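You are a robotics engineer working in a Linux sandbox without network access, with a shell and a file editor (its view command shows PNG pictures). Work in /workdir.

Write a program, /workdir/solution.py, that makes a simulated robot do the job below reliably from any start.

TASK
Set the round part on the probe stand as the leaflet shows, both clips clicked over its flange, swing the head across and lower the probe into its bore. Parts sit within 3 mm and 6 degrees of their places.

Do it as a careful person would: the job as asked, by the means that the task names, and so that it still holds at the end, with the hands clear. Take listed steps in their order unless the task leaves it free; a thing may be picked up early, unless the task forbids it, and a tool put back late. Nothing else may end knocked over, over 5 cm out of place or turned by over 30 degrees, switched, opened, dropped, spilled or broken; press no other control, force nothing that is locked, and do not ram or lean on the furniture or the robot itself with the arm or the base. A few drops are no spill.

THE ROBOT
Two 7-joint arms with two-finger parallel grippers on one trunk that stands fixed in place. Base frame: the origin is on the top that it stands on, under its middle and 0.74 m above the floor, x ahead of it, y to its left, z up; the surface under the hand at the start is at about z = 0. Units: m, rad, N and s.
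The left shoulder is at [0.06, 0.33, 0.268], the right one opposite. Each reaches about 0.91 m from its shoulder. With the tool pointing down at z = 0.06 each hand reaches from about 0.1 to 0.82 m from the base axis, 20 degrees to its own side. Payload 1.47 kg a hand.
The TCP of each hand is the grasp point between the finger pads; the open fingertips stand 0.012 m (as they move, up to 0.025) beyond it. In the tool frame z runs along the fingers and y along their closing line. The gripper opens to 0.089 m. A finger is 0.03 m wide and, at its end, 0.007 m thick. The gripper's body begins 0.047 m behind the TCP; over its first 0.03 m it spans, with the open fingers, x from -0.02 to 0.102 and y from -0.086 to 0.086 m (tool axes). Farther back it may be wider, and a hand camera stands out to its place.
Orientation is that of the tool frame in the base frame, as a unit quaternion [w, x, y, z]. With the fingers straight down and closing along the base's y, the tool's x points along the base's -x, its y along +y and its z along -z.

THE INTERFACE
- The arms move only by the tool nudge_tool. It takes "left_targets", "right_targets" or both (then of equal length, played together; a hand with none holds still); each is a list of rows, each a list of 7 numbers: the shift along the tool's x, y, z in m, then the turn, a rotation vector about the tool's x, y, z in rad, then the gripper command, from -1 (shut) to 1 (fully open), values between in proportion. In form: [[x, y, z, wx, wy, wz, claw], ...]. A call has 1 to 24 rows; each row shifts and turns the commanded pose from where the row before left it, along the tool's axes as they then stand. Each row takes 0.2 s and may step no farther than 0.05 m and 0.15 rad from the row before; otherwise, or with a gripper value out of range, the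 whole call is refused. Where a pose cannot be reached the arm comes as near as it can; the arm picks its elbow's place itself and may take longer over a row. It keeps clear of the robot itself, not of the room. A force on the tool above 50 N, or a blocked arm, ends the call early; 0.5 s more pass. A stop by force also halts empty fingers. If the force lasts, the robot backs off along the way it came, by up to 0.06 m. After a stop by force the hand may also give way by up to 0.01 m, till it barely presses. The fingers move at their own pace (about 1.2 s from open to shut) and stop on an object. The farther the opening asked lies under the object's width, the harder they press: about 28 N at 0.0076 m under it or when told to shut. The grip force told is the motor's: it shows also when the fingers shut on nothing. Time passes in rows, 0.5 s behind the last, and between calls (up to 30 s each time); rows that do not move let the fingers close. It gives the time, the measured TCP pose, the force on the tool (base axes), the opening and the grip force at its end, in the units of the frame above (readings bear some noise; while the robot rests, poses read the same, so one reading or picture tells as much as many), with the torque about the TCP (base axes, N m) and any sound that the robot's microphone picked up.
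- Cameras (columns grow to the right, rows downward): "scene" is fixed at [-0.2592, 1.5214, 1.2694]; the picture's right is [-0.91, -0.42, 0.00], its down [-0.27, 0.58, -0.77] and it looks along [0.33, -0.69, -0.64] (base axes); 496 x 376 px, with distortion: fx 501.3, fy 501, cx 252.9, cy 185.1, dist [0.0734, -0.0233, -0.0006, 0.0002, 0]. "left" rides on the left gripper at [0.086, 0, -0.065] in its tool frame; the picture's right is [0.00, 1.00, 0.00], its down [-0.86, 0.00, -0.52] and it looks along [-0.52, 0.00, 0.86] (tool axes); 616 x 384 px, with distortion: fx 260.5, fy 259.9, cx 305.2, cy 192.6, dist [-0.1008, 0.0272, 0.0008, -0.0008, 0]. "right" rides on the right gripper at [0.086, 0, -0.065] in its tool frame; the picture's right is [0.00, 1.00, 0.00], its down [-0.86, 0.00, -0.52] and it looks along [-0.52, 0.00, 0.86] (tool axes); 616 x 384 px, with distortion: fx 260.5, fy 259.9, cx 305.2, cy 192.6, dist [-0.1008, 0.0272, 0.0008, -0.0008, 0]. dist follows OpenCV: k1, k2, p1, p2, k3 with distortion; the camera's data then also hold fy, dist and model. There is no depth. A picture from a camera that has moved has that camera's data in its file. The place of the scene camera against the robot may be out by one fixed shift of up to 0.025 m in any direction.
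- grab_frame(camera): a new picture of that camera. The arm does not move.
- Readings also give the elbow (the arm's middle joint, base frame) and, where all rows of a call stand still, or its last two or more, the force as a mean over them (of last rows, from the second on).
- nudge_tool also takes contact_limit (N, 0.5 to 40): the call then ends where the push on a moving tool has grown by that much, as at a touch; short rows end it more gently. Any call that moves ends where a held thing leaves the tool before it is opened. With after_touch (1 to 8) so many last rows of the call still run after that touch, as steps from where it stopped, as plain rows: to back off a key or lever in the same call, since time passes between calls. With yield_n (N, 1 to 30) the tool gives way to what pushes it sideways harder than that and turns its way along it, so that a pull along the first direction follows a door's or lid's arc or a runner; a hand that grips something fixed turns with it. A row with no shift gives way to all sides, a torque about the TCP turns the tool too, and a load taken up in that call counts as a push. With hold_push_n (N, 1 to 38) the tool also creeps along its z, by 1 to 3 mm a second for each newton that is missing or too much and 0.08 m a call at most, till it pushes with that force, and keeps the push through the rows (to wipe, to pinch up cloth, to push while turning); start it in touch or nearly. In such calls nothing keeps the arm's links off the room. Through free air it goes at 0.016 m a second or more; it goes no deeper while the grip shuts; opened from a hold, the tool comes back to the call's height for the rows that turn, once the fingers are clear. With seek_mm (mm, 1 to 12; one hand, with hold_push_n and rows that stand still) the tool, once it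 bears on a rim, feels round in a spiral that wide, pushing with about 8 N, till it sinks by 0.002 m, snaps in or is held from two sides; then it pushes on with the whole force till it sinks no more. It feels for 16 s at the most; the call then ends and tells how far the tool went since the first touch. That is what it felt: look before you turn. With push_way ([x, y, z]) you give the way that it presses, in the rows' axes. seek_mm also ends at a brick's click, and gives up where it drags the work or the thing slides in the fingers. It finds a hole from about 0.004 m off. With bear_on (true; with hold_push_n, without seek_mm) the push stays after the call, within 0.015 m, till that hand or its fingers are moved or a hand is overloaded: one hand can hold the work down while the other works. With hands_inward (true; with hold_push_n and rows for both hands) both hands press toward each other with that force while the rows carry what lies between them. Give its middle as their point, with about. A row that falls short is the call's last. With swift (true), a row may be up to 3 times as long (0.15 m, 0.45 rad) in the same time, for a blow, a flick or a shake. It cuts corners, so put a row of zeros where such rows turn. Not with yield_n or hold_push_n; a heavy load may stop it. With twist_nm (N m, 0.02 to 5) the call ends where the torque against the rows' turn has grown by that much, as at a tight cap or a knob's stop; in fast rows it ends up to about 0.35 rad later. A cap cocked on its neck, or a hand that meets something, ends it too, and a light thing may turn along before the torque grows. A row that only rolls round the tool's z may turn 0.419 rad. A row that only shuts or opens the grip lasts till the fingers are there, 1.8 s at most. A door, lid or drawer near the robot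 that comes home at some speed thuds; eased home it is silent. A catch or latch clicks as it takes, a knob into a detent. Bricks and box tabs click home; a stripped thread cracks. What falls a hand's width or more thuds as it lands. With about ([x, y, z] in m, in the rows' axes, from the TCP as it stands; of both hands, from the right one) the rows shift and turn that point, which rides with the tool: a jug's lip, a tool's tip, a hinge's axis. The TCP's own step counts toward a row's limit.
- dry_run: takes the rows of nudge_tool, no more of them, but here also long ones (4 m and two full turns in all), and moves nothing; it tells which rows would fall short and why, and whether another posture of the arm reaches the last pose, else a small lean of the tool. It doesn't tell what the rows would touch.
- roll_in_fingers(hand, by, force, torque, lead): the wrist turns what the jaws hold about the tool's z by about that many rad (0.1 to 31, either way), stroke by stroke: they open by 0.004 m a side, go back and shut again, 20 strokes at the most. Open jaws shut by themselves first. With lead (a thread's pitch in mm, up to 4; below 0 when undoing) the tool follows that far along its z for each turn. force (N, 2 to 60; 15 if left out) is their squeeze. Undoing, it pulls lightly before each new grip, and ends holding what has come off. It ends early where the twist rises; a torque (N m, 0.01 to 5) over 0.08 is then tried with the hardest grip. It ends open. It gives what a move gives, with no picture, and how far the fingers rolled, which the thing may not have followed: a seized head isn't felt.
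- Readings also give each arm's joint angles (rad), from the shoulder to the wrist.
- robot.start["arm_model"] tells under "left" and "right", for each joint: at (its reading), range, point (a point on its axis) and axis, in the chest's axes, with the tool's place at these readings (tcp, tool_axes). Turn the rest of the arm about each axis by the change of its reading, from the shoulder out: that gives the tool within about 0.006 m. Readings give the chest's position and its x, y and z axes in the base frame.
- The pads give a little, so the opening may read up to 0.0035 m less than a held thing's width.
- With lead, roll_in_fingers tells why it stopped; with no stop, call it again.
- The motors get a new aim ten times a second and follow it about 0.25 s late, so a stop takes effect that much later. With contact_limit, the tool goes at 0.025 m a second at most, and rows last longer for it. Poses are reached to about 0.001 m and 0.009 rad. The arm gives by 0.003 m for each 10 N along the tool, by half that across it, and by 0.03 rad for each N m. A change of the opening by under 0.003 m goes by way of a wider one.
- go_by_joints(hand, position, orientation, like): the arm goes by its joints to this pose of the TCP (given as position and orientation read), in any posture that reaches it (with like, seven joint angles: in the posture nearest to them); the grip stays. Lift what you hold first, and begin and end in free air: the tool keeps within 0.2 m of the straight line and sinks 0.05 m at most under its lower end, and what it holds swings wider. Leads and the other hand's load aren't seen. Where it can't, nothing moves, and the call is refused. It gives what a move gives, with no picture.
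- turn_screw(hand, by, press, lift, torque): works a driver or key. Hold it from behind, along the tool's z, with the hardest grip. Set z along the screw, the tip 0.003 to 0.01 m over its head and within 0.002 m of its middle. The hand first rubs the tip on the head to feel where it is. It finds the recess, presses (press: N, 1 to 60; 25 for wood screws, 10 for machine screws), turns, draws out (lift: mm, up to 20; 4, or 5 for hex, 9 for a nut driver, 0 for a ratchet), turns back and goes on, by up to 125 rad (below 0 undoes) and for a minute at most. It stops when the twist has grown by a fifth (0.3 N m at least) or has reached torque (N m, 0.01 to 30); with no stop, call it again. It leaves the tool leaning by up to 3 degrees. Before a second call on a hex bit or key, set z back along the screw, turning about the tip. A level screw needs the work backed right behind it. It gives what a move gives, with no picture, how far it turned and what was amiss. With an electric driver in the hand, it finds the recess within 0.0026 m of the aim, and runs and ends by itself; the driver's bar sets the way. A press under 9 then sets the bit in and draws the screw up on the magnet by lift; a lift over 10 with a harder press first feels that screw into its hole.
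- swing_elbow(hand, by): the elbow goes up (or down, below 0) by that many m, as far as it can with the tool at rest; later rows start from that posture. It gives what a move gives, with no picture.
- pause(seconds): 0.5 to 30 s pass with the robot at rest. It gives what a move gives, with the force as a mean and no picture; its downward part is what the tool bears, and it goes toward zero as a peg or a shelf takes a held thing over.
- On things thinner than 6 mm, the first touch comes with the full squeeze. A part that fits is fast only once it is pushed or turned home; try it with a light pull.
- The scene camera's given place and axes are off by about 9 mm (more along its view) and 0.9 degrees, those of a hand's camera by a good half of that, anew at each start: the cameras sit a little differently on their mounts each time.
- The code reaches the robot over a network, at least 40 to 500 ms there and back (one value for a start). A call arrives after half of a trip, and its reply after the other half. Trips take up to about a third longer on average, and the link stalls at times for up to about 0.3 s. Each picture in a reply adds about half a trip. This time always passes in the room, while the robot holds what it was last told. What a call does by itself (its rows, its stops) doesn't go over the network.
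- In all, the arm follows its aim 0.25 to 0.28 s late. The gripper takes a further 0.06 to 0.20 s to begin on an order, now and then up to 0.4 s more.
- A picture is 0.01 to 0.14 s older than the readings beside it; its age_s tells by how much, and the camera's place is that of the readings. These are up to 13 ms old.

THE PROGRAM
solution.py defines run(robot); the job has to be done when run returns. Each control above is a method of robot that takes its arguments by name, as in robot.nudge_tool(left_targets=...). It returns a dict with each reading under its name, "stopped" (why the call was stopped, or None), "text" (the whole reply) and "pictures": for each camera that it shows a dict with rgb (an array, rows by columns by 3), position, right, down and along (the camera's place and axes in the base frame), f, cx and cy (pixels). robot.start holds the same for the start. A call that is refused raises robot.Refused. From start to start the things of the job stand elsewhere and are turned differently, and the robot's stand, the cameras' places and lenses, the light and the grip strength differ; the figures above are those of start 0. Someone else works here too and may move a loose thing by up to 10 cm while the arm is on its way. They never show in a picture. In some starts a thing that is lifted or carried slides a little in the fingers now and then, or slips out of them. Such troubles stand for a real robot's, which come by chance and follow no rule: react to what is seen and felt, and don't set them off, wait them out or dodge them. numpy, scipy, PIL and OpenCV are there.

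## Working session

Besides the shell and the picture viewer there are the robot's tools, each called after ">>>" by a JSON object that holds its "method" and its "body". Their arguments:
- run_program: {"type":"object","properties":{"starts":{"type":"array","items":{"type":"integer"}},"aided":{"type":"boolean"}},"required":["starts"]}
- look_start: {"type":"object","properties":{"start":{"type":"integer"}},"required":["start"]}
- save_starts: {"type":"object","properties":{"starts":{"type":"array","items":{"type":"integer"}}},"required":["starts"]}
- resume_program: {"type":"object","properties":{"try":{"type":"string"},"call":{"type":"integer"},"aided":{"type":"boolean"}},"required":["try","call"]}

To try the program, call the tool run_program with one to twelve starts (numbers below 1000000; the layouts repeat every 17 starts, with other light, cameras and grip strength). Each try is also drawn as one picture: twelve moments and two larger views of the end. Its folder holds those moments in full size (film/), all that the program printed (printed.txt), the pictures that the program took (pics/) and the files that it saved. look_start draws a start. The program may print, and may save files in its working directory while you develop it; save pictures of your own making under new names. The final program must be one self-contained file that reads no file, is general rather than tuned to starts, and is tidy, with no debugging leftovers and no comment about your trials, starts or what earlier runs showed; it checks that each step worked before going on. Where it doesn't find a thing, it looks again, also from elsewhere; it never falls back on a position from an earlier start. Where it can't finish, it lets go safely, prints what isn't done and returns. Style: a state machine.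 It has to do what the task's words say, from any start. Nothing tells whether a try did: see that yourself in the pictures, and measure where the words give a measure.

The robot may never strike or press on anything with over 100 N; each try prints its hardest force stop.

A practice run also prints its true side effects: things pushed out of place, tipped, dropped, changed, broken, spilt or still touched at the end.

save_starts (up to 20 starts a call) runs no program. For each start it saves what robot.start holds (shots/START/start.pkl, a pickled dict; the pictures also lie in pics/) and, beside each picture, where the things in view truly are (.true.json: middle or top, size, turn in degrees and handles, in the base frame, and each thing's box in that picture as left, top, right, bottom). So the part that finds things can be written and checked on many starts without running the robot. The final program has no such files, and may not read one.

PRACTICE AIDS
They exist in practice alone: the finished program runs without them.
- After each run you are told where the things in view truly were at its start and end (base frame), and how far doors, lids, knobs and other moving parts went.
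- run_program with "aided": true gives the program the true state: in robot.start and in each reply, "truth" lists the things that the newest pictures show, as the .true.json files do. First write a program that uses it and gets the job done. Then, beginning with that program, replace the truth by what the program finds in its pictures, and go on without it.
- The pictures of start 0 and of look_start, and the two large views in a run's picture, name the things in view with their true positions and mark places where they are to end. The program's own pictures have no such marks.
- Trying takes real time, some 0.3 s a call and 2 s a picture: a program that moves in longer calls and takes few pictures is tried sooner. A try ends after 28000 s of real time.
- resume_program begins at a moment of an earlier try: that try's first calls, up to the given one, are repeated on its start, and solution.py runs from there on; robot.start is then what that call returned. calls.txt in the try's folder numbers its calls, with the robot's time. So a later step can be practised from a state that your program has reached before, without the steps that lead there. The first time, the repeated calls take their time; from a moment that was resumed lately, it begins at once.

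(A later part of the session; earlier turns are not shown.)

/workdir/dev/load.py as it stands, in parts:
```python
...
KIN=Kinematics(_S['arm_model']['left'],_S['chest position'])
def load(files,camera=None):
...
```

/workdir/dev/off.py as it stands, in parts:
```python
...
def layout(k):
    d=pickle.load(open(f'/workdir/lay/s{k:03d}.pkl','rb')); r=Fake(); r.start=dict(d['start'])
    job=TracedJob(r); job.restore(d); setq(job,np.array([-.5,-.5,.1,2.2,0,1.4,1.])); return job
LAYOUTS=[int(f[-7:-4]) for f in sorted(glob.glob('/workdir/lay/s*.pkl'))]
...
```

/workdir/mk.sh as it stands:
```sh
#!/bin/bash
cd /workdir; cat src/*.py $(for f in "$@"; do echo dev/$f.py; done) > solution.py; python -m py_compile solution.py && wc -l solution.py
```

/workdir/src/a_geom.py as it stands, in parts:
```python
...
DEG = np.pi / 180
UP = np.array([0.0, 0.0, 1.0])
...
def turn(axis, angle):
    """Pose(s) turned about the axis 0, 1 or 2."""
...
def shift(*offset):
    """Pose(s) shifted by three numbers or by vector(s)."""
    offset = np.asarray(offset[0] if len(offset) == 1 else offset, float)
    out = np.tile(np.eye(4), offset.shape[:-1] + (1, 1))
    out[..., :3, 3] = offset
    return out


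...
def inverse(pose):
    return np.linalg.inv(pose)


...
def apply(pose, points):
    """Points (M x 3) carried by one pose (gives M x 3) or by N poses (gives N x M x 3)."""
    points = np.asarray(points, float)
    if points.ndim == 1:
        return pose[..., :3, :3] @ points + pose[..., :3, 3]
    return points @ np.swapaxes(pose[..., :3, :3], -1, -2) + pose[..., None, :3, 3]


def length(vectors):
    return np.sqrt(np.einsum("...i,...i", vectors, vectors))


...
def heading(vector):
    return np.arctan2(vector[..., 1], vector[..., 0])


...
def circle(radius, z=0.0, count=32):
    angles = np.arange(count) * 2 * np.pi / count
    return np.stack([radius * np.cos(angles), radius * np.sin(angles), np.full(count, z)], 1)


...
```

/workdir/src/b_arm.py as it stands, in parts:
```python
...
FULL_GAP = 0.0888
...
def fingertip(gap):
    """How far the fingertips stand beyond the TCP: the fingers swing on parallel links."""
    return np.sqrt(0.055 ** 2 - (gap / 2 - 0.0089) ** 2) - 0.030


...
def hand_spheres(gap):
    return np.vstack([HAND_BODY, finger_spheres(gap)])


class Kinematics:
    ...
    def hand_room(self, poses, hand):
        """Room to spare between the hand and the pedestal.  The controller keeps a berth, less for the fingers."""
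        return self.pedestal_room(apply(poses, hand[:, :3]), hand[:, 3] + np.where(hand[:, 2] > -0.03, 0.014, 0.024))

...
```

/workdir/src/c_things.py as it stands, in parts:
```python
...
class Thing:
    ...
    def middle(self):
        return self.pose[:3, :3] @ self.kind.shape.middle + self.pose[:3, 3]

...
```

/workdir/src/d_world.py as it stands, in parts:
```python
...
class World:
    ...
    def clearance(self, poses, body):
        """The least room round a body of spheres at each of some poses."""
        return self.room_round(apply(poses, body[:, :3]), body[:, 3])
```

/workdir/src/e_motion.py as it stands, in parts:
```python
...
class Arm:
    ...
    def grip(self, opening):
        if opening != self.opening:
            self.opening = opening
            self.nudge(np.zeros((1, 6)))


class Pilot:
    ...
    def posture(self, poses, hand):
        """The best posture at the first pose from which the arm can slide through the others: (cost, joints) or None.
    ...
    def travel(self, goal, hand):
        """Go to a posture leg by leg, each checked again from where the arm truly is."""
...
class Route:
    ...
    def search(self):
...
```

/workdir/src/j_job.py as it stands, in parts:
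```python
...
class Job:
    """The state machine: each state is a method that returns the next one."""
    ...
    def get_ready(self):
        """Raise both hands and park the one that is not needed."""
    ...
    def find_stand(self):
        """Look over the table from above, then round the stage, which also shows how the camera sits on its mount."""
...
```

```bash
cd /workdir && W=250 ./lg 029_start34 100 215 | grep -v PIC | cut -c1-250 | head -120
```

```text
100 t184.2 go -> [347.7 407.4 199.6] F [0.2, -0.3, 0.4] gap 88.7 0.1 [-0.9 -0.5 1.2 2.5 -0.4 1.3 2.2]
101 t185.8 go -> [340.5 431. 272.2] F [0.4, -0.2, 0.2] gap 88.7 0.0 [-0.9 -0.6 0.5 2.4 0.1 1.4 1.6]
102 t187.2 go -> [281.5 536.1 274.9] F [0.0, 0.7, 0.3] gap 88.7 0.0 [-1. -0.6 0.1 2.4 0.2 1.3 1.4]
103 t188.5 go -> [293.5 525.1 176.4] F [-0.8, 0.0, 0.5] gap 88.7 0.1 [-1. -0.5 0.2 2.7 0.3 1. 1.4]
# check centring pin 1 0.67 [ 0.1 0.3 -1.2 1.1 0. -0. ]
# STATE choose call 104
# STATE inspect call 104
105 t190.1 go -> [289.6 535. 241.7] F [0.2, 0.8, 1.1] gap 88.7 0.0 [-1. -0.6 0.1 2.5 0.2 1.2 1.4]
106 t191.6 go -> [253.2 538.2 230.7] F [0.4, -0.1, -0.5] gap 88.7 0.0 [-0.6 -0.2 -0.4 2.3 0.2 1.6 1.8]
107 t193.5 go -> [134.4 499.5 91.3] F [-0.1, -0.9, 0.1] gap 88.7 0.0 [ 0.3 0.6 -1.4 2.5 0.3 1.5 2.7]
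109 t195.7 go -> [236.4 483.8 204.6] F [-0.2, 0.9, 0.2] gap 88.7 0.1 [ 0.3 0. -1.3 2.3 0.3 1.8 2.6]
110 t197.2 go -> [216.3 358.5 232. ] F [-0.3, 0.0, 0.0] gap 88.7 0.1 [ 0.4 -0.2 -0.8 2.4 0.1 2. 2.1]
111 t199.6 go -> [184.6 378.2 90.8] F [0.4, -0.2, -0.2] gap 88.7 0.1 [ 1.8 0.6 -1.7 2.7 0.2 1.4 2.5]
113 t202.9 go -> [326.4 446.1 381. ] F [-0.3, -0.5, -1.0] gap 88.7 0.1 [ 0.7 -0.4 -1.3 1.9 0.4 2. 2. ]
114 t205.1 go -> [ 26.8 497.2 91. ] F [0.6, 1.0, -0.5] gap 88.7 0.0 [-0.4 0.7 -1.5 2.5 0.6 1.7 2.7]
# centring pin q0.87 mid [ 80.6 406.1 18.5] tilt 0.0 axis 74 x -178/0
# STATE plan call 115
# plan centring pin 2 [239. 544.] 3.8 lean 60 60 width 12.0 lift [13. 24. 48.] at [-27.2 -0. 32.4]
# STATE pick call 115
116 t210.0 nudge1 [0. 0. 0.] c-0.55 -> [ 26.8 499.5 90.8] F [-0.8, 0.0, -0.3] gap 19.5 0.1
117 t211.7 go -> [100.4 442.9 87.2] F [0.5, 0.4, -0.2] gap 19.5 0.1 [ 0.3 0.6 -1.4 2.6 0.3 1.6 2.6]
119 t214.1 nudge12 [-27.5 -0. 47.6] c-0.55 {lim4.0} -> [ 93. 429. 60.3] F [0.3, 0.3, 0.1] gap 19.5 0.1 left hand out of reach, approached as far as the arm can: row 5 (row 5: the arm would meet the robot's body; short by 0.005 m and 0.0 rad)
# SETBACK the fingers touched something on their way to the centring pin
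# STATE recover call 119
120 t216.3 nudge6 [ 15.8 0.1 -27.2] c-0.55 {lim13.0} -> [100.4 443. 87.2] F [-0.3, -0.2, 0.0] gap 19.5 0.0
# STATE choose call 120
# STATE inspect_holder call 120
121 t218.5 go -> [162.2 449.6 138.7] F [0.7, -0.4, -0.6] gap 19.5 0.0 [ 0.2 0.2 -1.2 2.5 0.2 1.7 1.7]
122 t219.9 go -> [187.3 446.1 154.5] F [0.2, 0.6, 0.1] gap 19.5 0.0 [ 0.1 -0.1 -1.1 2.5 0.1 1.7 1.2]
123 t221.7 go -> [271.2 344.8 142.3] F [-0.5, 0.5, 0.4] gap 19.5 0.1 [-0. -0.8 -0.2 2.9 0. 1.1 0.9]
124 t223.6 nudge1 [0. 0. 0.] c1.00 -> [271.1 345.7 142.2] F [0.2, -0.4, -0.4] gap 88.6 0.0
126 t226.9 go -> [241.8 240.4 85.4] F [0.3, -0.6, -0.6] gap 88.6 0.1 [ 0.5 -0.1 0.6 2.8 -0.5 1.2 2.8]
128 t231.3 go -> [297.7 333.1 138.9] F [0.3, 0.1, -0.4] gap 88.6 0.1 [ 0.3 -0.4 -0.2 2.6 -0.1 1.2 -0.1]
# holder q0.76 mid [268.5 340.7 10. ] tilt 0.0 axis 0 x 0/0
# STATE inspect call 129
130 t234.8 go -> [279.7 276.4 118.1] F [0.8, 0.4, 0.0] gap 88.6 0.1 [ 1.1 0.2 -0.9 2.3 0.1 1.5 1.7]
131 t236.7 go -> [253.5 317.4 78.8] F [0.8, -0.6, -0.2] gap 88.6 0.0 [ 1.6 0.5 -1.3 2.5 0.2 1.4 2.6]
133 t239.2 go -> [269.2 437.2 247.3] F [-0.6, 1.1, 0.6] gap 88.6 0.2 [ 0.8 0.2 -1.3 2.1 0. 2. 2.7]
134 t240.1 go -> [277.4 450.3 261.4] F [0.9, 0.5, 0.0] gap 88.6 0.0 [ 0.8 0.2 -1.3 2. 0.1 2. 2.7]
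135 t241.8 go -> [193.1 526.6 232.5] F [-0.8, -0.1, 0.1] gap 88.6 0.0 [ 0.2 0.4 -1.5 2.1 0.4 2. 2.6]
136 t243.3 go -> [132.2 475.3 78.6] F [-0.2, 0.9, -0.3] gap 88.6 0.1 [ 0.1 0.9 -1.5 2.6 0.8 1.8 2.7]
138 t245.5 go -> [151.8 476.7 127.8] F [0.9, 0.2, -0.9] gap 88.6 0.0 [-0.2 0.4 -1.2 2.4 0.4 1.8 1.9]
139 t248.2 go -> [177. 387.4 92. ] F [-0.6, -0.7, -0.3] gap 88.6 0.0 [-0.3 -0.5 -0.3 2.9 -0. 1.3 0.2]
# centring pin q0.73 mid [160.4 371.1 6. ] tilt 90.0 axis 121 x 31/44
# STATE plan call 140
# plan the table [389. 210.] 8.8 lean 26 26 width 37.0 lift [-0. 0. 45.] at [ 9. 18.5 21.2]
# STATE pick call 140
141 t253.6 nudge1 [0. 0. 0.] c0.01 -> [176.9 387.2 92. ] F [-0.1, 0.7, -0.8] gap 44.7 0.0
142 t255.1 go -> [161.4 371.5 74.1] F [1.4, 0.9, -0.9] gap 44.7 0.1 [ 0.2 -0.9 -0.8 3. -0.5 1.3 0.5]
144 t258.4 nudge10 [19.6 0. 40.5] c0.01 {lim4.0} -> [160.7 372. 29.2] F [0.8, -0.8, -0.2] gap 44.7 0.0
145 t259.8 nudge1 [0. 0. 0.] c-1.00 -> [160.8 372. 29.2] F [-0.1, -0.2, 0.4] gap 36.6 20.9
# load [-0.1 -0.1 -0. ] [ 0. -0.1 -0. ]
147 t262.9 nudge7 [-19.6 -0. -40.5] c-1.00 {lim13.0} -> [161. 371.6 73.5] F [-0.3, -0.4, 0.1] gap 36.6 20.8
# STATE put call 147
148 t264.4 go -> [266.4 320.2 147.8] F [-0.3, -0.4, -0.3] gap 36.6 21.1 [ 0.4 -0.6 -0.7 2.7 0. 1.3 0.6]
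149 t265.9 go -> [372.5 216.7 74.5] F [0.1, -0.7, -0.3] gap 36.6 21.0 [ 0.8 -0.1 -0.7 2.6 0.6 0.8 0.9]
# load [ 0.2 -0. 0.6] [ 0. -0.1 0. ]
151 t267.4 nudge2 [ 0. -0. -0.] c-1.00 {lim4.0} -> [372.4 216.6 74.2] F [0.1, -0.2, -0.5] gap 36.6 20.9
152 t269.9 nudge7 [17.4 0. 36. ] c-1.00 {lim4.0} -> [372.3 217.6 33.3] F [-0.4, -0.3, -0.4] gap 36.6 20.9
153 t271.4 nudge5 [2.6 0.3 7.1] c-1.00 {lim4.0} -> [372.9 215.8 29.2] F [0.2, 0.5, 0.0] gap 36.6 20.4 stopped in row 4 touch
154 t273.0 nudge1 [0. 0. 0.] c-0.03 -> [372.9 215.9 29.2] F [0.6, -0.6, 0.4] gap 43.2 0.1
155 t275.7 nudge7 [-19.7 -0. -40.5] c-0.03 {lim13.0} -> [372.4 216.9 74.6] F [-0.2, 0.6, -0.8] gap 43.2 0.0
# STATE inspect call 155
156 t277.2 go -> [359.6 207.2 93.8] F [0.2, 0.4, -0.4] gap 43.2 0.0 [ 0.5 -0.2 -0.2 2.6 0.1 0.8 0.8]
157 t278.9 nudge1 [0. 0. 0.] c1.00 -> [359.7 207.4 93.7] F [0.0, -0.2, 0.0] gap 88.9 0.0
159 t282.1 go -> [372.5 230. 93.7] F [-0.6, 0.2, 0.3] gap 88.9 0.0 [ 0.3 -0.2 0. 2.7 -0.2 0.7 -1. ]
161 t285.2 go -> [387.3 211.3 94.2] F [0.0, 0.4, 0.2] gap 88.9 0.1 [ 1. -0.3 -0.7 2.8 -0.5 0.5 -2.7]
# centring pin q0.78 mid [371.8 215.2 6. ] tilt 90.0 axis 160 x -110/41
# STATE plan call 162
# plan centring pin 2 [239. 544.] 4.2 lean 10 80 width 12.0 lift [-0. -0. 45.] at [-23.7 -0. 27.1]
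# STATE pick call 162
163 t290.9 nudge1 [0. 0. 0.] c-0.55 -> [386.9 211. 93.9] F [-0.3, 0.2, 0.0] gap 19.3 0.1
164 t292.0 go -> [362.3 217.9 73. ] F [-0.1, -0.5, -0.8] gap 19.3 0.1 [ 1.1 -0.4 -0.8 2.9 -0.7 0.4 -2.7]
166 t295.5 nudge10 [ 7.8 -0. 44.3] c-0.55 {lim4.0} -> [363.3 218.5 28.6] F [0.2, 0.7, 0.6] gap 19.3 0.0
167 t296.8 nudge1 [0. 0. 0.] c-1.00 -> [363.3 218.5 28.6] F [0.4, -0.5, 0.3] gap 12.2 21.2
# load [-0.2 0.2 -0. ] [0. 1.6 0. ]
169 t299.9 nudge7 [ -7.8 -0. -44.3] c-1.00 {lim13.0} -> [362.9 218.7 74. ] F [-0.5, 0.2, -1.0] gap 12.2 21.0
# STATE put call 169
170 t301.3 go -> [372.6 214.3 118.7] F [0.6, -0.9, -0.2] gap 12.2 20.8 [ 1. -0.5 -0.7 2.8 -0.6 0.6 -2.7]
171 t303.2 go -> [298. 377.6 187.3] F [1.0, -0.7, -0.8] gap 12.2 22.1 [ 0.1 -0.6 -0.4 2.6 0. 1.3 -2.7]
172 t306.1 go -> [218.6 553.9 106.6] F [-1.0, -0.9, -0.5] gap 12.2 20.8 [-1.8 0.3 0. 2.5 0.9 1.6 -2.9]
# load [-2.2 -0.3 0.1] [-0. 0.1 0. ]
174 t307.5 nudge2 [ 2.2 0.3 -0.1] c-1.00 {lim4.0} -> [219. 553.7 108.6] F [0.0, 0.1, -0.4] gap 12.2 21.0
175 t309.8 nudge6 [-33.5 0. 6. ] c-1.00 {lim4.0} -> [218.4 553.3 75.2] F [-0.6, -0.1, -0.6] gap 12.2 21.1
176 t312.1 nudge8 [-13.3 -0.1 2.4] c-1.00 {lim4.0} -> [218.3 553.5 61.4] F [0.1, -0.3, -0.4] gap 12.2 20.9
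# height 3.6 -> 3.6 lim 8.0 off [-0.2 0.1]
177 t313.7 nudge1 [0. 0. 0.] c-0.59 -> [218.3 553.4 61.3] F [-0.3, -0.3, -0.3] gap 18.1 0.0
178 t316.6 nudge8 [46.8 0. -8.3] c-0.59 {lim13.0} -> [218.8 553.2 108.8] F [-0.4, -0.4, -1.3] gap 18.1 0.0
# STATE check call 178
179 t317.9 go -> [190.3 568.8 114.6] F [0.1, 0.3, -0.3] gap 18.1 0.1 [-1.7 0.3 -0.1 2.5 0.9 1.6 -2.9]
180 t319.8 go -> [234.7 558.3 134. ] F [0.2, -0.4, -0.5] gap 18.1 0.1 [-0.9 -0.6 0.1 2.9 -0.1 0.8 -2.1]
181 t321.7 nudge1 [0. 0. 0.] c1.00 -> [234.6 558.2 134. ] F [1.2, 0.1, 0.9] gap 88.8 0.0
183 t323.8 go -> [179.2 538.3 85.8] F [0.4, -0.2, 0.2] gap 88.8 0.0 [-1.2 -0.3 -0.2 2.8 0.5 1. -2.5]
184 t325.0 go -> [157.5 565.7 77.8] F [0.1, -0.1, 0.0] gap 88.8 0.1 [-1.3 -0.1 -0.5 2.8 0.8 1.1 -2.7]
186 t329.6 go -> [239.7 547.3 135.6] F [-0.7, -0.6, -0.6] gap 88.8 0.1 [-1.2 -0.2 0.2 2.5 0.2 1.2 0.2]
# check centring pin 2 0.64 [ 0.3 0.3 -0.3 -0.6 -0.4 -0. ]
# STATE choose call 187
# STATE inspect call 187
188 t331.3 go -> [186.9 600.9 185.7] F [0.0, 0.5, 0.6] gap 88.8 0.0 [-1.3 -0.2 0. 2.4 0.2 1.3 0.1]
189 t334.0 go -> [164.1 558.7 117.3] F [0.6, -0.6, 0.8] gap 88.8 0.0 [-0.4 0.4 -0.9 2.2 0.3 1.6 1.8]
190 t335.9 go -> [134.1 499.2 91.4] F [-0.7, -0.6, -0.2] gap 88.8 0.1 [ 0.3 0.6 -1.4 2.5 0.4 1.6 2.6]
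192 t337.8 go -> [170.4 552.9 206.7] F [1.3, -0.4, 0.0] gap 88.8 0.0 [ 0.3 0.6 -1.6 2.1 0.2 1.9 2.6]
193 t339.4 go -> [290.4 431.8 332.3] F [-0.1, -0.3, 0.3] gap 88.8 0.0 [ 0.8 0.6 -1.5 1.8 0.1 2.3 2.4]
194 t341.3 go -> [183.8 378.3 90.9] F [0.0, 0.5, -0.2] gap 88.8 0.1 [ 1.8 0.6 -1.7 2.7 0.3 1.4 2.5]
196 t344.4 go -> [356.4 428.2 283. ] F [-0.3, 0.4, 0.1] gap 88.8 0.1 [ 1.3 0.3 -1.6 1.9 0. 1.9 2. ]
197 t345.8 go -> [433.6 592.9 420.9] F [-0.1, -0.2, -0.3] gap 88.8 0.0 [ 1.1 0.5 -1.6 1.7 -0.5 1.6 1.8]
198 t348.5 go -> [ 26.4 499.1 91.4] F [0.1, 0.2, -0.3] gap 88.8 0.0 [-0.4 0.7 -1.5 2.5 0.6 1.7 2.7]
# centring pin q0.86 mid [ 80.6 406.2 18.5] tilt 0.0 axis 59 x 11/-0
# STATE plan call 199
# plan centring pin 3 [239. 493.] 4.4 lean 40 40 width 12.0 lift [-5. 27. 48.] at [13.5 -0. 39.5]
# STATE pick call 199
200 t353.4 nudge1 [0. 0. 0.] c-0.55 -> [ 26.5 499.5 91.4] F [0.9, 0.4, -0.2] gap 20.0 0.2
201 t356.6 go -> [ 68.8 468.8 110.7] F [-0.4, 0.5, 0.2] gap 20.0 0.1 [-1.1 -0.1 -0.6 2.6 0.1 1.5 0.7]
202 t358.1 go -> [ 72.8 447.8 86.3] F [0.2, -0.3, -0.1] gap 20.0 0.0 [-1.3 -0.3 -0.4 2.9 -0. 1.3 0.2]
204 t360.9 nudge12 [ 9.6 -0. 54.2] c-0.55 {lim4.0} -> [ 77. 427.4 50.2] F [-0.3, 0.0, 0.2] gap 20.0 0.0 left hand out of reach, approached as far as the arm can: row 7 (row 7: the arm would meet the robot's body; short by 0.003 m and 0.0 rad)
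# SETBACK the fingers touched something on their way to the centring pin
# STATE recover call 204
205 t363.6 nudge7 [ -7.3 0. -41.4] c-0.55 {lim13.0} -> [ 72.9 447.9 86.1] F [0.5, 0.1, -0.9] gap 20.0 0.0
# STATE choose call 205
# STATE inspect call 205
```

```bash
cd /workdir && cat dev/probe2.py; export OMP_NUM_THREADS=1; cat > /tmp/a.py <<'E'
exec(open('/workdir/dev/off.py').read())
d=pickle.load(open('runs/028_start4/probe.pkl','rb')); print(type(d),len(d)); print(d[0]); print(d[5])
for k in LAYOUTS:
    j=layout(k); b=np.array([.06,.33])
    print(k%17,[(t.kind.name[:5],int(length(t.middle[:2]-b)*1e3),int(heading(t.middle[:2]-b)/DEG),'U' if t.is_upright else 'L') for t in j.world.things[4:] if length(t.middle[:2]-b)<0.15])
E
python /tmp/a.py
```

```text
def run(robot):
    arm=Arm(robot,'left'); K=arm.kinematics; rng=np.random.default_rng(1); out=[]
    arm.slide(shift(0,0,0.38-arm.pose[2,3])@arm.pose,0.045)
    for az,spin in ((-60,0),(-60,180),(10,90),(70,-90)):
        out_dir=apply(turn(2,az*DEG),[1,0,0]); base=K.base[:3,3]
        T0=shift(base+0.24*out_dir+0.3*UP)@turn(2,(az+spin)*DEG)@turn(1,np.pi)
        P=K.postures(T0); P=P[(np.abs(P[:,2])<1.2)&(np.abs(P[:,4])<1)]
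        if not len(P): print('none',az,spin); continue
        q=P[(np.abs(P[:,2])+np.abs(P[:,6])*.3).argmin()]
        if not arm.jump(q): print('refused',az,spin); continue
        for gap in (0.02,0.06,0.0888):
            arm.grip(gap)
            for k in range(18):
                lean=rng.choice([0,10,20,40,60])*DEG; s=(az+spin+rng.uniform(-60,60))*DEG; z=rng.uniform(0.025,0.08)
                R=turn(2,s)@turn(1,np.pi+lean*rng.choice([-1,1]))
                poses=[shift(base+r*out_dir+z*UP)@R for r in [0.24]+list(np.arange(0.19,0.079,-0.005))]
                steps=list(map(difference,[arm.aim,*poses],poses)); rows=[[*map(float,x),float(min(2*gap/FULL_GAP-1,1))] for x in steps]
                try: r=robot.dry_run(left_targets=rows)
                except robot.Refused as e: print(e); continue
                out.append(dict(poses=np.array(poses),gap=gap,text=r['text'],q=arm.joints))
                if len(out)<3: print(r['text'][:700])
    pickle.dump(out,open('probe.pkl','wb'))
<class 'list'> 216
{'poses': array([[[-0.935,  0.104, -0.34 ,  0.18 ],
        [ 0.097,  0.995,  0.035,  0.122],
        [ 0.342,  0.   , -0.94 ,  0.033],
        [ 0.   ,  0.   ,  0.   ,  1.   ]],

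       [[-0.935,  0.104, -0.34 ,  0.155],
        [ 0.097,  0.995,  0.035,  0.165],
        [ 0.342,  0.   , -0.94 ,  0.033],
        [ 0.   ,  0.   ,  0.   ,  1.   ]],

       [[-0.935,  0.104, -0.34 ,  0.152],
        [ 0.097,  0.995,  0.035,  0.17 ],
        [ 0.342,  0.   , -0.94 ,  0.033],
        [ 0.   ,  0.   ,  0.   ,  1.   ]],

       [[-0.935,  0.104, -0.34 ,  0.15 ],
        [ 0.097,  0.995,  0.035,  0.174],
        [ 0.342,  0.   , -0.94 ,  0.033],
        [ 0.   ,  0.   ,  0.   ,  1.   ]],

       [[-0.935,  0.104, -0.34 ,  0.147],
        [ 0.097,  0.995,  0.035,  0.178],
        [ 0.342,  0.   , -0.94 ,  0.033],
        [ 0.   ,  0.   ,  0.   ,  1.   ]],

       [[-0.935,  0.104, -0.34 ,  0.145],
        [ 0.097,  0.995,  0.035,  0.183],
        [ 0.342,  0.   , -0.94 ,  0.033],
        [ 0.   ,  0.   ,  0.   ,  1.   ]],

       [[-0.935,  0.104, -0.34 ,  0.142],
        [ 0.097,  0.995,  0.035,  0.187],
        [ 0.342,  0.   , -0.94 ,  0.033],
        [ 0.   ,  0.   ,  0.   ,  1.   ]],

       [[-0.935,  0.104, -0.34 ,  0.14 ],
        [ 0.097,  0.995,  0.035,  0.191],
        [ 0.342,  0.   , -0.94 ,  0.033],
        [ 0.   ,  0.   ,  0.   ,  1.   ]],

       [[-0.935,  0.104, -0.34 ,  0.137],
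        [ 0.097,  0.995,  0.035,  0.196],
        [ 0.342,  0.   , -0.94 ,  0.033],
        [ 0.   ,  0.   ,  0.   ,  1.   ]],

       [[-0.935,  0.104, -0.34 ,  0.135],
        [ 0.097,  0.995,  0.035,  0.2  ],
        [ 0.342,  0.   , -0.94 ,  0.033],
        [ 0.   ,  0.   ,  0.   ,  1.   ]],

       [[-0.935,  0.104, -0.34 ,  0.132],
        [ 0.097,  0.995,  0.035,  0.204],
        [ 0.342,  0.   , -0.94 ,  0.033],
        [ 0.   ,  0.   ,  0.   ,  1.   ]],

       [[-0.935,  0.104, -0.34 ,  0.13 ],
        [ 0.097,  0.995,  0.035,  0.209],
        [ 0.342,  0.   , -0.94 ,  0.033],
        [ 0.   ,  0.   ,  0.   ,  1.   ]],

       [[-0.935,  0.104, -0.34 ,  0.127],
        [ 0.097,  0.995,  0.035,  0.213],
        [ 0.342,  0.   , -0.94 ,  0.033],
        [ 0.   ,  0.   ,  0.   ,  1.   ]],

       [[-0.935,  0.104, -0.34 ,  0.125],
        [ 0.097,  0.995,  0.035,  0.217],
        [ 0.342,  0.   , -0.94 ,  0.033],
        [ 0.   ,  0.   ,  0.   ,  1.   ]],

       [[-0.935,  0.104, -0.34 ,  0.122],
        [ 0.097,  0.995,  0.035,  0.222],
        [ 0.342,  0.   , -0.94 ,  0.033],
        [ 0.   ,  0.   ,  0.   ,  1.   ]],

       [[-0.935,  0.104, -0.34 ,  0.12 ],
        [ 0.097,  0.995,  0.035,  0.226],
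        [ 0.342,  0.   , -0.94 ,  0.033],
        [ 0.   ,  0.   ,  0.   ,  1.   ]],

       [[-0.935,  0.104, -0.34 ,  0.117],
        [ 0.097,  0.995,  0.035,  0.23 ],
        [ 0.342,  0.   , -0.94 ,  0.033],
        [ 0.   ,  0.   ,  0.   ,  1.   ]],

       [[-0.935,  0.104, -0.34 ,  0.115],
        [ 0.097,  0.995,  0.035,  0.235],
        [ 0.342,  0.   , -0.94 ,  0.033],
        [ 0.   ,  0.   ,  0.   ,  1.   ]],

       [[-0.935,  0.104, -0.34 ,  0.112],
        [ 0.097,  0.995,  0.035,  0.239],
        [ 0.342,  0.   , -0.94 ,  0.033],
        [ 0.   ,  0.   ,  0.   ,  1.   ]],

       [[-0.935,  0.104, -0.34 ,  0.11 ],
        [ 0.097,  0.995,  0.035,  0.243],
        [ 0.342,  0.   , -0.94 ,  0.033],
        [ 0.   ,  0.   ,  0.   ,  1.   ]],

       [[-0.935,  0.104, -0.34 ,  0.107],
        [ 0.097,  0.995,  0.035,  0.248],
        [ 0.342,  0.   , -0.94 ,  0.033],
        [ 0.   ,  0.   ,  0.   ,  1.   ]],

       [[-0.935,  0.104, -0.34 ,  0.105],
        [ 0.097,  0.995,  0.035,  0.252],
        [ 0.342,  0.   , -0.94 ,  0.033],
        [ 0.   ,  0.   ,  0.   ,  1.   ]],

       [[-0.935,  0.104, -0.34 ,  0.102],
        [ 0.097,  0.995,  0.035,  0.256],
        [ 0.342,  0.   , -0.94 ,  0.033],
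        [ 0.   ,  0.   ,  0.   ,  1.   ]],

       [[-0.935,  0.104, -0.34 ,  0.1  ],
        [ 0.097,  0.995,  0.035,  0.261],
        [ 0.342,  0.   , -0.94 ,  0.033],
        [ 0.   ,  0.   ,  0.   ,  1.   ]]]), 'gap': 0.02, 'text': "left hand would fall short: row 2, 3, 4, 5, 6, 7, 8, 9, 10, 11, 12, 13, 14, 15, 16, 17, 18, 19, 20, 21, 22, 23, 24 (row 2: the arm would meet the robot's body; short by 0.033 m and 0.0 rad; no clear posture reaches the last pose from here)", 'q': array([-0.585, -1.527,  0.639,  2.393,  0.766,  2.108,  2.   ])}
{'poses': array([[[ 0.24 ,  0.971, -0.   ,  0.18 ],
        [ 0.971, -0.24 , -0.   ,  0.122],
        [-0.   ,  0.   , -1.   ,  0.047],
        [ 0.   ,  0.   ,  0.   ,  1.   ]],

       [[ 0.24 ,  0.971, -0.   ,  0.155],
        [ 0.971, -0.24 , -0.   ,  0.165],
        [-0.   ,  0.   , -1.   ,  0.047],
        [ 0.   ,  0.   ,  0.   ,  1.   ]],

       [[ 0.24 ,  0.971, -0.   ,  0.152],
        [ 0.971, -0.24 , -0.   ,  0.17 ],
        [-0.   ,  0.   , -1.   ,  0.047],
        [ 0.   ,  0.   ,  0.   ,  1.   ]],

       [[ 0.24 ,  0.971, -0.   ,  0.15 ],
        [ 0.971, -0.24 , -0.   ,  0.174],
        [-0.   ,  0.   , -1.   ,  0.047],
        [ 0.   ,  0.   ,  0.   ,  1.   ]],

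       [[ 0.24 ,  0.971, -0.   ,  0.147],
        [ 0.971, -0.24 , -0.   ,  0.178],
        [-0.   ,  0.   , -1.   ,  0.047],
        [ 0.   ,  0.   ,  0.   ,  1.   ]],

       [[ 0.24 ,  0.971, -0.   ,  0.145],
        [ 0.971, -0.24 , -0.   ,  0.183],
        [-0.   ,  0.   , -1.   ,  0.047],
        [ 0.   ,  0.   ,  0.   ,  1.   ]],

       [[ 0.24 ,  0.971, -0.   ,  0.142],
        [ 0.971, -0.24 , -0.   ,  0.187],
        [-0.   ,  0.   , -1.   ,  0.047],
        [ 0.   ,  0.   ,  0.   ,  1.   ]],

       [[ 0.24 ,  0.971, -0.   ,  0.14 ],
        [ 0.971, -0.24 , -0.   ,  0.191],
        [-0.   ,  0.   , -1.   ,  0.047],
        [ 0.   ,  0.   ,  0.   ,  1.   ]],

       [[ 0.24 ,  0.971, -0.   ,  0.137],
        [ 0.971, -0.24 , -0.   ,  0.196],
        [-0.   ,  0.   , -1.   ,  0.047],
        [ 0.   ,  0.   ,  0.   ,  1.   ]],

       [[ 0.24 ,  0.971, -0.   ,  0.135],
        [ 0.971, -0.24 , -0.   ,  0.2  ],
        [-0.   ,  0.   , -1.   ,  0.047],
        [ 0.   ,  0.   ,  0.   ,  1.   ]],

       [[ 0.24 ,  0.971, -0.   ,  0.132],
        [ 0.971, -0.24 , -0.   ,  0.204],
        [-0.   ,  0.   , -1.   ,  0.047],
        [ 0.   ,  0.   ,  0.   ,  1.   ]],

       [[ 0.24 ,  0.971, -0.   ,  0.13 ],
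        [ 0.971, -0.24 , -0.   ,  0.209],
        [-0.   ,  0.   , -1.   ,  0.047],
        [ 0.   ,  0.   ,  0.   ,  1.   ]],

       [[ 0.24 ,  0.971, -0.   ,  0.127],
        [ 0.971, -0.24 , -0.   ,  0.213],
        [-0.   ,  0.   , -1.   ,  0.047],
        [ 0.   ,  0.   ,  0.   ,  1.   ]],

       [[ 0.24 ,  0.971, -0.   ,  0.125],
        [ 0.971, -0.24 , -0.   ,  0.217],
        [-0.   ,  0.   , -1.   ,  0.047],
        [ 0.   ,  0.   ,  0.   ,  1.   ]],

       [[ 0.24 ,  0.971, -0.   ,  0.122],
        [ 0.971, -0.24 , -0.   ,  0.222],
        [-0.   ,  0.   , -1.   ,  0.047],
        [ 0.   ,  0.   ,  0.   ,  1.   ]],

       [[ 0.24 ,  0.971, -0.   ,  0.12 ],
        [ 0.971, -0.24 , -0.   ,  0.226],
        [-0.   ,  0.   , -1.   ,  0.047],
        [ 0.   ,  0.   ,  0.   ,  1.   ]],

       [[ 0.24 ,  0.971, -0.   ,  0.117],
        [ 0.971, -0.24 , -0.   ,  0.23 ],
        [-0.   ,  0.   , -1.   ,  0.047],
        [ 0.   ,  0.   ,  0.   ,  1.   ]],

       [[ 0.24 ,  0.971, -0.   ,  0.115],
        [ 0.971, -0.24 , -0.   ,  0.235],
        [-0.   ,  0.   , -1.   ,  0.047],
        [ 0.   ,  0.   ,  0.   ,  1.   ]],

       [[ 0.24 ,  0.971, -0.   ,  0.112],
        [ 0.971, -0.24 , -0.   ,  0.239],
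        [-0.   ,  0.   , -1.   ,  0.047],
        [ 0.   ,  0.   ,  0.   ,  1.   ]],

       [[ 0.24 ,  0.971, -0.   ,  0.11 ],
        [ 0.971, -0.24 , -0.   ,  0.243],
        [-0.   ,  0.   , -1.   ,  0.047],
        [ 0.   ,  0.   ,  0.   ,  1.   ]],

       [[ 0.24 ,  0.971, -0.   ,  0.107],
        [ 0.971, -0.24 , -0.   ,  0.248],
        [-0.   ,  0.   , -1.   ,  0.047],
        [ 0.   ,  0.   ,  0.   ,  1.   ]],

       [[ 0.24 ,  0.971, -0.   ,  0.105],
        [ 0.971, -0.24 , -0.   ,  0.252],
        [-0.   ,  0.   , -1.   ,  0.047],
        [ 0.   ,  0.   ,  0.   ,  1.   ]],

       [[ 0.24 ,  0.971, -0.   ,  0.102],
        [ 0.971, -0.24 , -0.   ,  0.256],
        [-0.   ,  0.   , -1.   ,  0.047],
        [ 0.   ,  0.   ,  0.   ,  1.   ]],

       [[ 0.24 ,  0.971, -0.   ,  0.1  ],
        [ 0.971, -0.24 , -0.   ,  0.261],
        [-0.   ,  0.   , -1.   ,  0.047],
        [ 0.   ,  0.   ,  0.   ,  1.   ]]]), 'gap': 0.02, 'text': "left hand would fall short: row 3, 4, 5, 6, 7, 8, 9, 10, 11, 12, 13, 14, 15, 16, 17, 18, 19, 20, 21, 22, 23, 24 (row 3: the arm would meet the robot's body; short by 0.005 m and 0.0 rad; no clear posture reaches the last pose from here)", 'q': array([-0.585, -1.527,  0.639,  2.393,  0.766,  2.108,  2.   ])}
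0 [('centr', 77, 74, 'U'), ('centr', 108, 21, 'L'), ('clip', 139, 0, 'L')]
1 [('centr', 118, -50, 'U')]
2 [('glass', 147, -59, 'U'), ('centr', 110, -10, 'U'), ('clip', 131, 32, 'L')]
3 [('centr', 115, -8, 'U'), ('round', 113, 64, 'U'), ('clip', 142, -37, 'L')]
4 [('clip', 138, 39, 'L')]
5 [('centr', 118, -29, 'U'), ('glass', 112, -62, 'U')]
6 [('clip', 80, -83, 'L')]
7 [('centr', 144, 26, 'U')]
8 []
9 [('centr', 133, 1, 'U')]
11 []
12 [('centr', 143, -55, 'U'), ('clip', 138, -24, 'L')]
13 []
14 [('centr', 111, 71, 'U'), ('clip', 132, -48, 'L')]
15 [('centr', 127, 2, 'U')]
16 [('centr', 102, -91, 'U'), ('centr', 113, -30, 'U'), ('round', 117, 75, 'U')]
```

```bash
cd /workdir && cat > dev/probe3.py <<'E'

def run(robot):
    job=Job(robot); job.get_ready(); job.find_stand(); arm,pilot=job.arm,job.pilot; K=arm.kinematics; rng=np.random.default_rng(2); out=[]; base=K.base[:3,3]
    for az in (-85,-55,-20,20,50,75):
      for gap in (0.02,0.06):
        out_dir=apply(turn(2,az*DEG),[1,0,0]); hand=hand_spheres(gap); done=0
        def limit(R,z):
            rs=np.arange(0.06,0.3,0.002); room=K.hand_room(shift(base+rs[:,None]*out_dir+z*UP)@R,hand); return rs[np.flatnonzero(room<0).max(initial=0)]
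        for k in range(60):
            lean=rng.choice([0,10,20,30,40,60])*DEG; s=az*DEG+rng.uniform(-70,70)*DEG; flip=rng.choice([0,np.pi])
            make=lambda s,lean: turn(2,s)@turn(1,np.pi+lean)@turn(2,flip)
            R=make(s,lean); r0=limit(R,0.04)
            if r0>0.15: continue
            T0=shift(base+(r0+0.06)*out_dir+0.14*UP)@R
            if job.world.clearance(T0[None],hand)[0]<0.02: continue
            p=pilot.posture([T0,shift(base+(r0+0.03)*out_dir+0.04*UP)@R],hand)
            if not p: continue
            try: pilot.travel(p[1],hand_spheres(arm.gap)); arm.grip(gap)
            except Setback as e: print(e); continue
            except robot.Refused as e: print(e); continue
            for m in range(4):
                z=rng.uniform(0.025,0.06); R=make(s+rng.uniform(-15,15)*DEG,lean+rng.uniform(-10,10)*DEG); r0=limit(R,z)
                poses=[shift(base+r*out_dir+z*UP)@R for r in r0+0.045-0.003*np.arange(24)]
                steps=list(map(difference,[arm.aim,*poses],poses)); rows=[[*map(float,x),float(min(2*gap/FULL_GAP-1,1))] for x in steps]
                try: r=robot.dry_run(left_targets=rows)
                except robot.Refused as e: print(e); continue
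                out.append(dict(poses=np.array(poses),gap=gap,text=r['text'],q=arm.joints,az=az))
            done+=1
            if done==5: break
    pickle.dump(out,open('probe.pkl','wb')); print(len(out))
E
./mk.sh hook probe3
```

```text
2028 solution.py
```

>>> {"method": "run_program", "body": {"starts": [13]}}

```text
start 13: the program ran to its end; ended at 485 s after 425 calls; force stops 0; side effects: none; picture: runs/032_start13/film.png
truly, at the start (base frame, m): glass insert middle [0.348, 0.656, 0.007], turned 74.0 degrees; round part middle [0.406, 0.361, 0.012], turned 32.0 degrees; centring pin middle [0.205, 0.207, 0.006], turned 5.0 degrees; centring pin middle [0.197, 0.25, 0.006], turned 163.0 degrees; centring pin middle [0.16, 0.486, 0.019], turned 88.0 degrees; stage clip middle [0.325, 0.248, 0.007], turned 110.0 degrees; stage clip middle [0.24, 0.615, 0.007], turned 47.0 degrees; clear window ring middle [0.436, 0.071, 0.004], turned 90.0 degrees; blue mandrel middle [0.058, 0.75, 0.025], turned 90.0 degrees; blue mandrel middle [0.112, 0.75, 0.025], turned 90.0 degrees; blue mandrel middle [0.058, 0.804, 0.025], turned 90.0 degrees; datum ball middle [0.166, 0.75, 0.031], turned 90.0 degrees; blue mandrel middle [0.112, 0.804, 0.025], turned 90.0 degrees; datum ball middle [0.166, 0.804, 0.031], turned 90.0 degrees; leaflet middle [0.623, -0.115, 0.133], turned -90.0 degrees; carrying knob middle [-0.01, 0.818, 0.02], turned 90.0 degrees
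truly, at the end (base frame, m): glass insert middle [0.348, 0.656, 0.007], turned 74.0 degrees; round part middle [0.406, 0.361, 0.012], turned 32.0 degrees; centring pin middle [0.205, 0.207, 0.006], turned 5.0 degrees; centring pin middle [0.197, 0.25, 0.006], turned 163.0 degrees; centring pin middle [0.16, 0.486, 0.019], turned 88.0 degrees; stage clip middle [0.325, 0.248, 0.007], turned 110.0 degrees; stage clip middle [0.24, 0.615, 0.007], turned 47.0 degrees; pin holder middle [0.258, 0.332, 0.01], turned -93.0 degrees; blue mandrel middle [0.112, 0.75, 0.025], turned 90.0 degrees; blue mandrel middle [0.058, 0.75, 0.025], turned 90.0 degrees; datum ball middle [0.166, 0.75, 0.031], turned 90.0 degrees; swivel column middle [0.386, 0.518, 0.118], turned to 0.0 degrees (shut 0.0, open 90.0); small probe head middle [0.37, 0.6, 0.2], slid to 0.0 (shut 0.0, open 0.05); mandrel holder middle [0.139, 0.777, 0.01], turned -90.0 degrees; blue mandrel middle [0.112, 0.804, 0.025], turned 90.0 degrees; blue mandrel middle [0.058, 0.804, 0.025], turned 90.0 degrees
truly, parts that move: small probe head slides from 0 (shut) to 50 (open) mm: 0 at the start, 0 to 0 on the way, 0 at the end; swivel column turns from 0 (shut) to 90 (open) degrees: 0 at the start, 0 to 0 on the way, 0 at the end
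the arm is held up on its route
240
```

```bash
cd /workdir && export OMP_NUM_THREADS=1; cat > /tmp/a.py <<'E'
exec(open('/workdir/dev/off.py').read())
D=pickle.load(open('runs/032_start13/probe.pkl','rb'))
import collections
C=collections.Counter(re.sub(r'[-\d.]+,? ?','',d['text'])[:200] for d in D)
for k,v in C.most_common(8): print(v,k)
rows=[]
for d in D:
    m=re.search(r'\(row (\d+): ([^;]*); short by ([\d.]+) m',d['text'])
    if m: 
        k=int(m[1]); rows.append((d['az'],d['gap'],k,float(m[3]),45-3*(k-1)+1e3*float(m[3]),np.arccos(-d['poses'][0,2,2])/DEG,d['poses'][0,2,3]*1e3,length(d['poses'][k-1,:2,3]-[.06,.33])*1e3+1e3*float(m[3]), d['poses'][0,:2,0]@apply(turn(2,d['az']*DEG),[1,0,0])[:2],d['poses'][0,:2,1]@apply(turn(2,d['az']*DEG),[1,0,0])[:2]))
R=np.array(rows); print(len(R)); 
for az in sorted(set(R[:,0])):
    for g in (.02,.06):
        m=(R[:,0]==az)&(R[:,1]==g); print(az,g,np.sort(R[m,4]).round().astype(int))
print(np.unique(R[:,3],return_counts=True))
E
python /tmp/a.py
```

```text
196 left hand would fall short: row (row : the arm would meet the robot's body; short by m and rad; no clear posture reaches the last pose from here)
38 left hand would fall short: row (row : the arm would meet the robot's body; short by m and rad; no clear posture reaches the last pose from here; it does with the tool turned by [] rad about the base 
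3 left hand would fall short: row (row : joint at its end (is at the shoulder); short by m and rad; no clear posture reaches the last pose from here)
3 every row is in reach
237
-85.0 0.02 [-8 -5 -3 -3 -1  0  1  2  3  4  5  5  5  5  6  7  8 10 10 88]
-85.0 0.06 [-14  -9  -8  -8  -7  -5  -1   1   2   3   3   3   6   8   8   8   9  13  15  16]
-55.0 0.02 [-15 -14  -9  -7  -6  -6  -6  -5  -3   5   7   8  11  13  13  14  14  15  16  18]
-55.0 0.06 [-12 -12  -9  -8  -6  -5  -4  -4  -4   2   3   5   6   7   7   8   9   9   9  14]
-20.0 0.02 [-12 -10  -8  -4   0   3   5  11  12  14  20  21  21  22  23  23  24  24  24  24]
-20.0 0.06 [-5 -4 -4 -3  3  4  4  7  7  8 10 10 11 13 13 16 19 20 22 22]
20.0 0.02 [-7 -7 -7 -6 -5 -2 -1  0  0  2 10 13 16 18 19 20 21 24 24 25]
20.0 0.06 [-6 -6 -5 -3 -3 -3 -2  3  4  4  6  7  8 11 14 17 21 22 24 29]
50.0 0.02 [-7 -7 -5 -4 -1 -1 -1  0  2  3  5  9  9 10 11 14 17 18 19 19]
50.0 0.06 [-12 -10  -7  -7  -6  -6  -5  -5  -5  -4  -4  -2   5   6  10  10  11  11  12  18]
75.0 0.02 [-20 -15 -15 -11 -11 -11 -11 -10  -8  -7  -6  -3   0   0   0   1   2]
75.0 0.06 [-9 -6 -5 -5  3  5  5  6  6  7  8  8 11 14 14 20 21 22 22 22]
(array([0.003, 0.004, 0.005, 0.006, 0.043]), array([43, 75, 80, 38,  1]))
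```

```bash
cd /workdir && export OMP_NUM_THREADS=1; cat > dev/berth.py <<'E'
exec(open('/workdir/dev/off.py').read())
D=pickle.load(open('runs/032_start13/probe.pkl','rb')); B=[]
for d in D:
    m=re.search(r'\(row (\d+): the arm would meet[^;]*; short by ([\d.]+) m',d['text'])
    if m and float(m[2])<0.01:
        k=int(m[1]); u=apply(turn(2,d['az']*DEG),[1,0,0]); T=shift(u*float(m[2]))@d['poses'][k-1]
        B.append(dict(T=shift(-KIN.base[:3,3])@T,gap=d['gap'],az=d['az'],u=u,res=45-3*(k-1)+1e3*float(m[2]),q=d['q']))
E
cat > /tmp/a.py <<'E'
exec(open('/workdir/dev/berth.py').read())
import matplotlib; matplotlib.use('Agg'); import matplotlib.pyplot as plt
E
python /tmp/a.py 2>&1 | tail -1; cat > /tmp/a.py <<'E'
exec(open('/workdir/dev/berth.py').read())
# pedestal axis seen in the tool frame at several tool z-levels
im=np.full((900,1500,3),255,np.uint8)
for j,zt in enumerate((0.02,-0.06,-0.10)):
  for b in B:
    Ti=inverse(b['T']); p=Ti[:3,3]; a=Ti[:3,2]; s=(zt-p[2])/a[2]; c=p+s*a
    lean=np.arccos(-b['T'][2,2])/DEG
    for row,g in enumerate((.02,.06)):
      if b['gap']==g and lean<25:
        cv2.circle(im,(int(250+500*j+c[0]*1300),int(225+450*row+c[1]*1300)),3,(int(255-lean*10),0,int(lean*10)),-1)
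  for row,g in enumerate((.02,.06)):
    for sp in hand_spheres(g):
        if abs(sp[2]-zt)<sp[3]+.004: cv2.circle(im,(int(250+500*j+sp[0]*1300),int(225+450*row+sp[1]*1300)),int(sp[3]*1300),(0,160,0),1)
    for r in (.1,.15): cv2.circle(im,(250+500*j,225+450*row),int(r*1300),(200,200,200),1)
cv2.imwrite('pics/a.png',im)
E
python /tmp/a.py
```

```text
ModuleNotFoundError: No module named 'matplotlib'
```

View /workdir/pics/a.png

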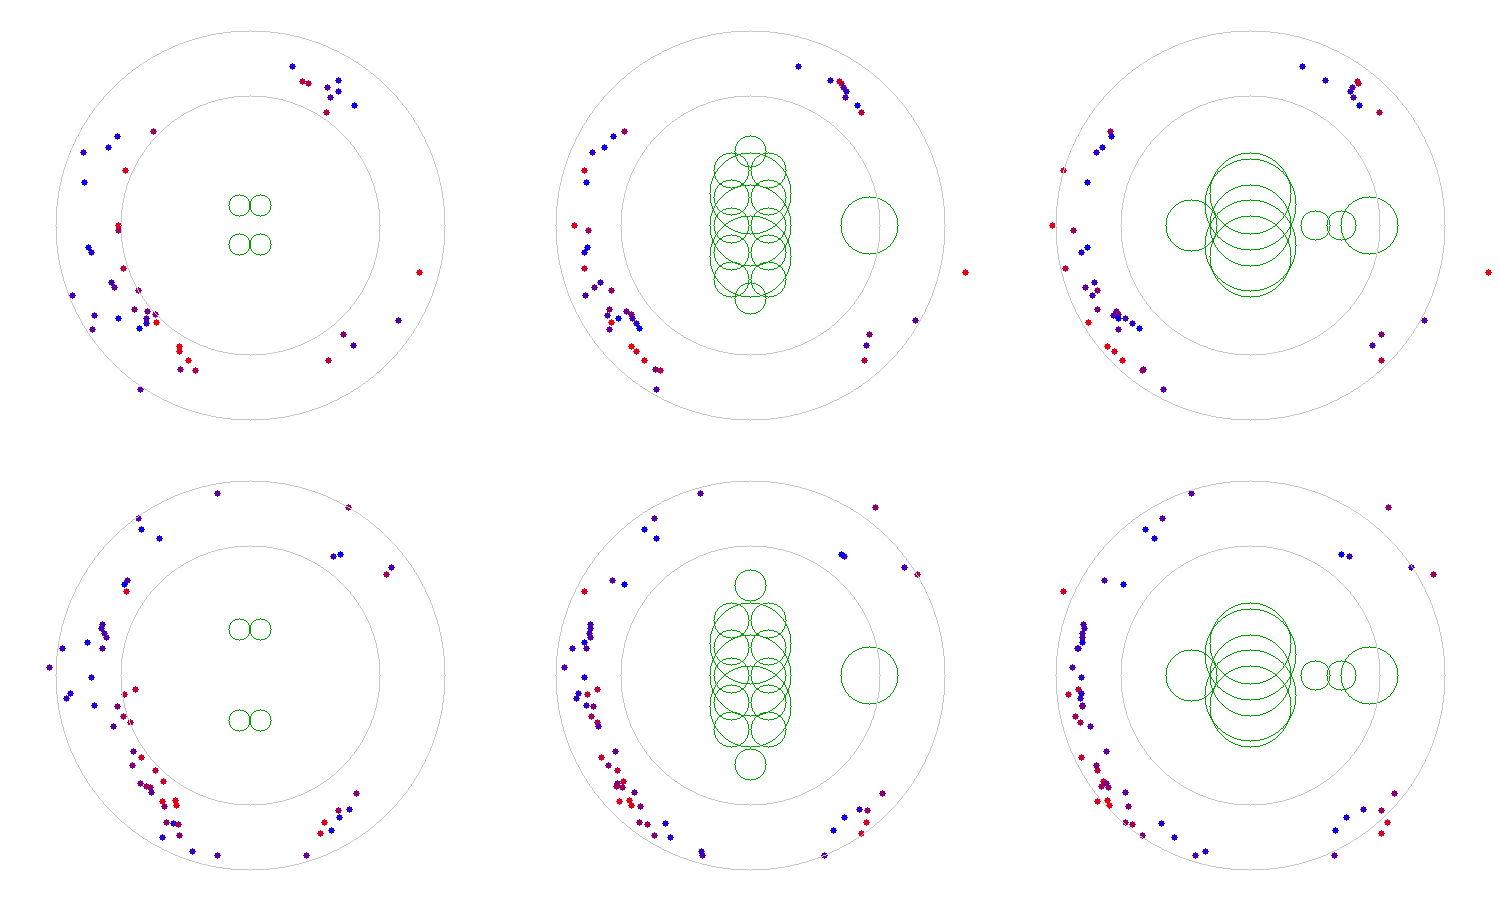

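```bash
cd /workdir && export OMP_NUM_THREADS=1; cat > /tmp/a.py <<'E'
exec(open('/workdir/dev/berth.py').read())
from scipy.optimize import least_squares
T=np.array([b['T'] for b in B]); G=np.array([b['gap'] for b in B]); AZ=np.array([b['az'] for b in B])
def parts(p):
    # p: slope, spheres (x,y,z,r) ; the first two move with the gap
    S=p[1:].reshape(-1,4); out=[]
    for i,s in enumerate(S):
        for sg in (1,-1):
            c=np.tile(s[:3]*[1,sg,1],(len(T),1))
            if i<3: c[:,1]+=sg*G*500*(1 if i<2 else .7); c[:,2]+=fingertip(G)*1e3
            w=(T[:,:3,:3]@c[...,None])[...,0]+T[:,:3,3]*1e3
            out.append(length(w[:,:2])-(50+p[0]*np.clip(155-w[:,2],0,155)/155)-s[3])
    return np.array(out).reshape(len(S),2,-1).min(1)
p0=np.array([10, 12,3,-3,20, -12,3,-3,20, 0,26,-58,35, 0,24,-85,55, -45,0,-95,40, 92,0,-78,45, 0,0,-160,65, 0,0,-230,60],float)
best=None; rng=np.random.default_rng(0)
for it in range(12):
    r=least_squares(lambda p:np.r_[parts(p).min(0),0.05*(p-p0)],p0+rng.normal(size=len(p0))*6*(it>0),loss='soft_l1',f_scale=2)
    if best is None or r.cost<best.cost: best=r
p=best.x; P=parts(p); e=P.min(0); print(best.cost,p[0]); print(np.c_[p[1:].reshape(-1,4).round(),np.bincount(P.argmin(0),minlength=8)])
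print(np.percentile(e,[0,5,25,50,75,95,100]))
for az in sorted(set(AZ)): print(az,np.percentile(e[AZ==az],[0,10,50,90,100]).round(1))
E
python /tmp/a.py
```

```text
1344.9449167342382 -4.14204666734399
[[   8.    6.   -1.   34.   42.]
 [ -26.    8.    5.   15.   60.]
 [   1.   32.  -56.   45.   56.]
 [  -8.   50.  -85.   42.   12.]
 [ -45.   -7.  -91.   35.   29.]
 [  84.  -13.  -67.   30.   26.]
 [ -17.   -0. -155.   60.    8.]
 [  -5.   -0. -226.   59.    0.]]
[-15.022  -8.239  -3.104  -0.088   2.924   9.625  22.273]
-85 [-12.7  -8.5  -4.6  -0.3   1.1]
-55 [-15.   -7.8  -2.6   2.7   7.2]
-20 [-4.  -1.7  3.2 10.5 11.6]
20 [-2.9  0.2  4.  10.4 22.3]
50 [-8.2 -4.1  0.3  5.5  6.8]
75 [-12.   -7.5  -1.1   2.2   7.4]
```

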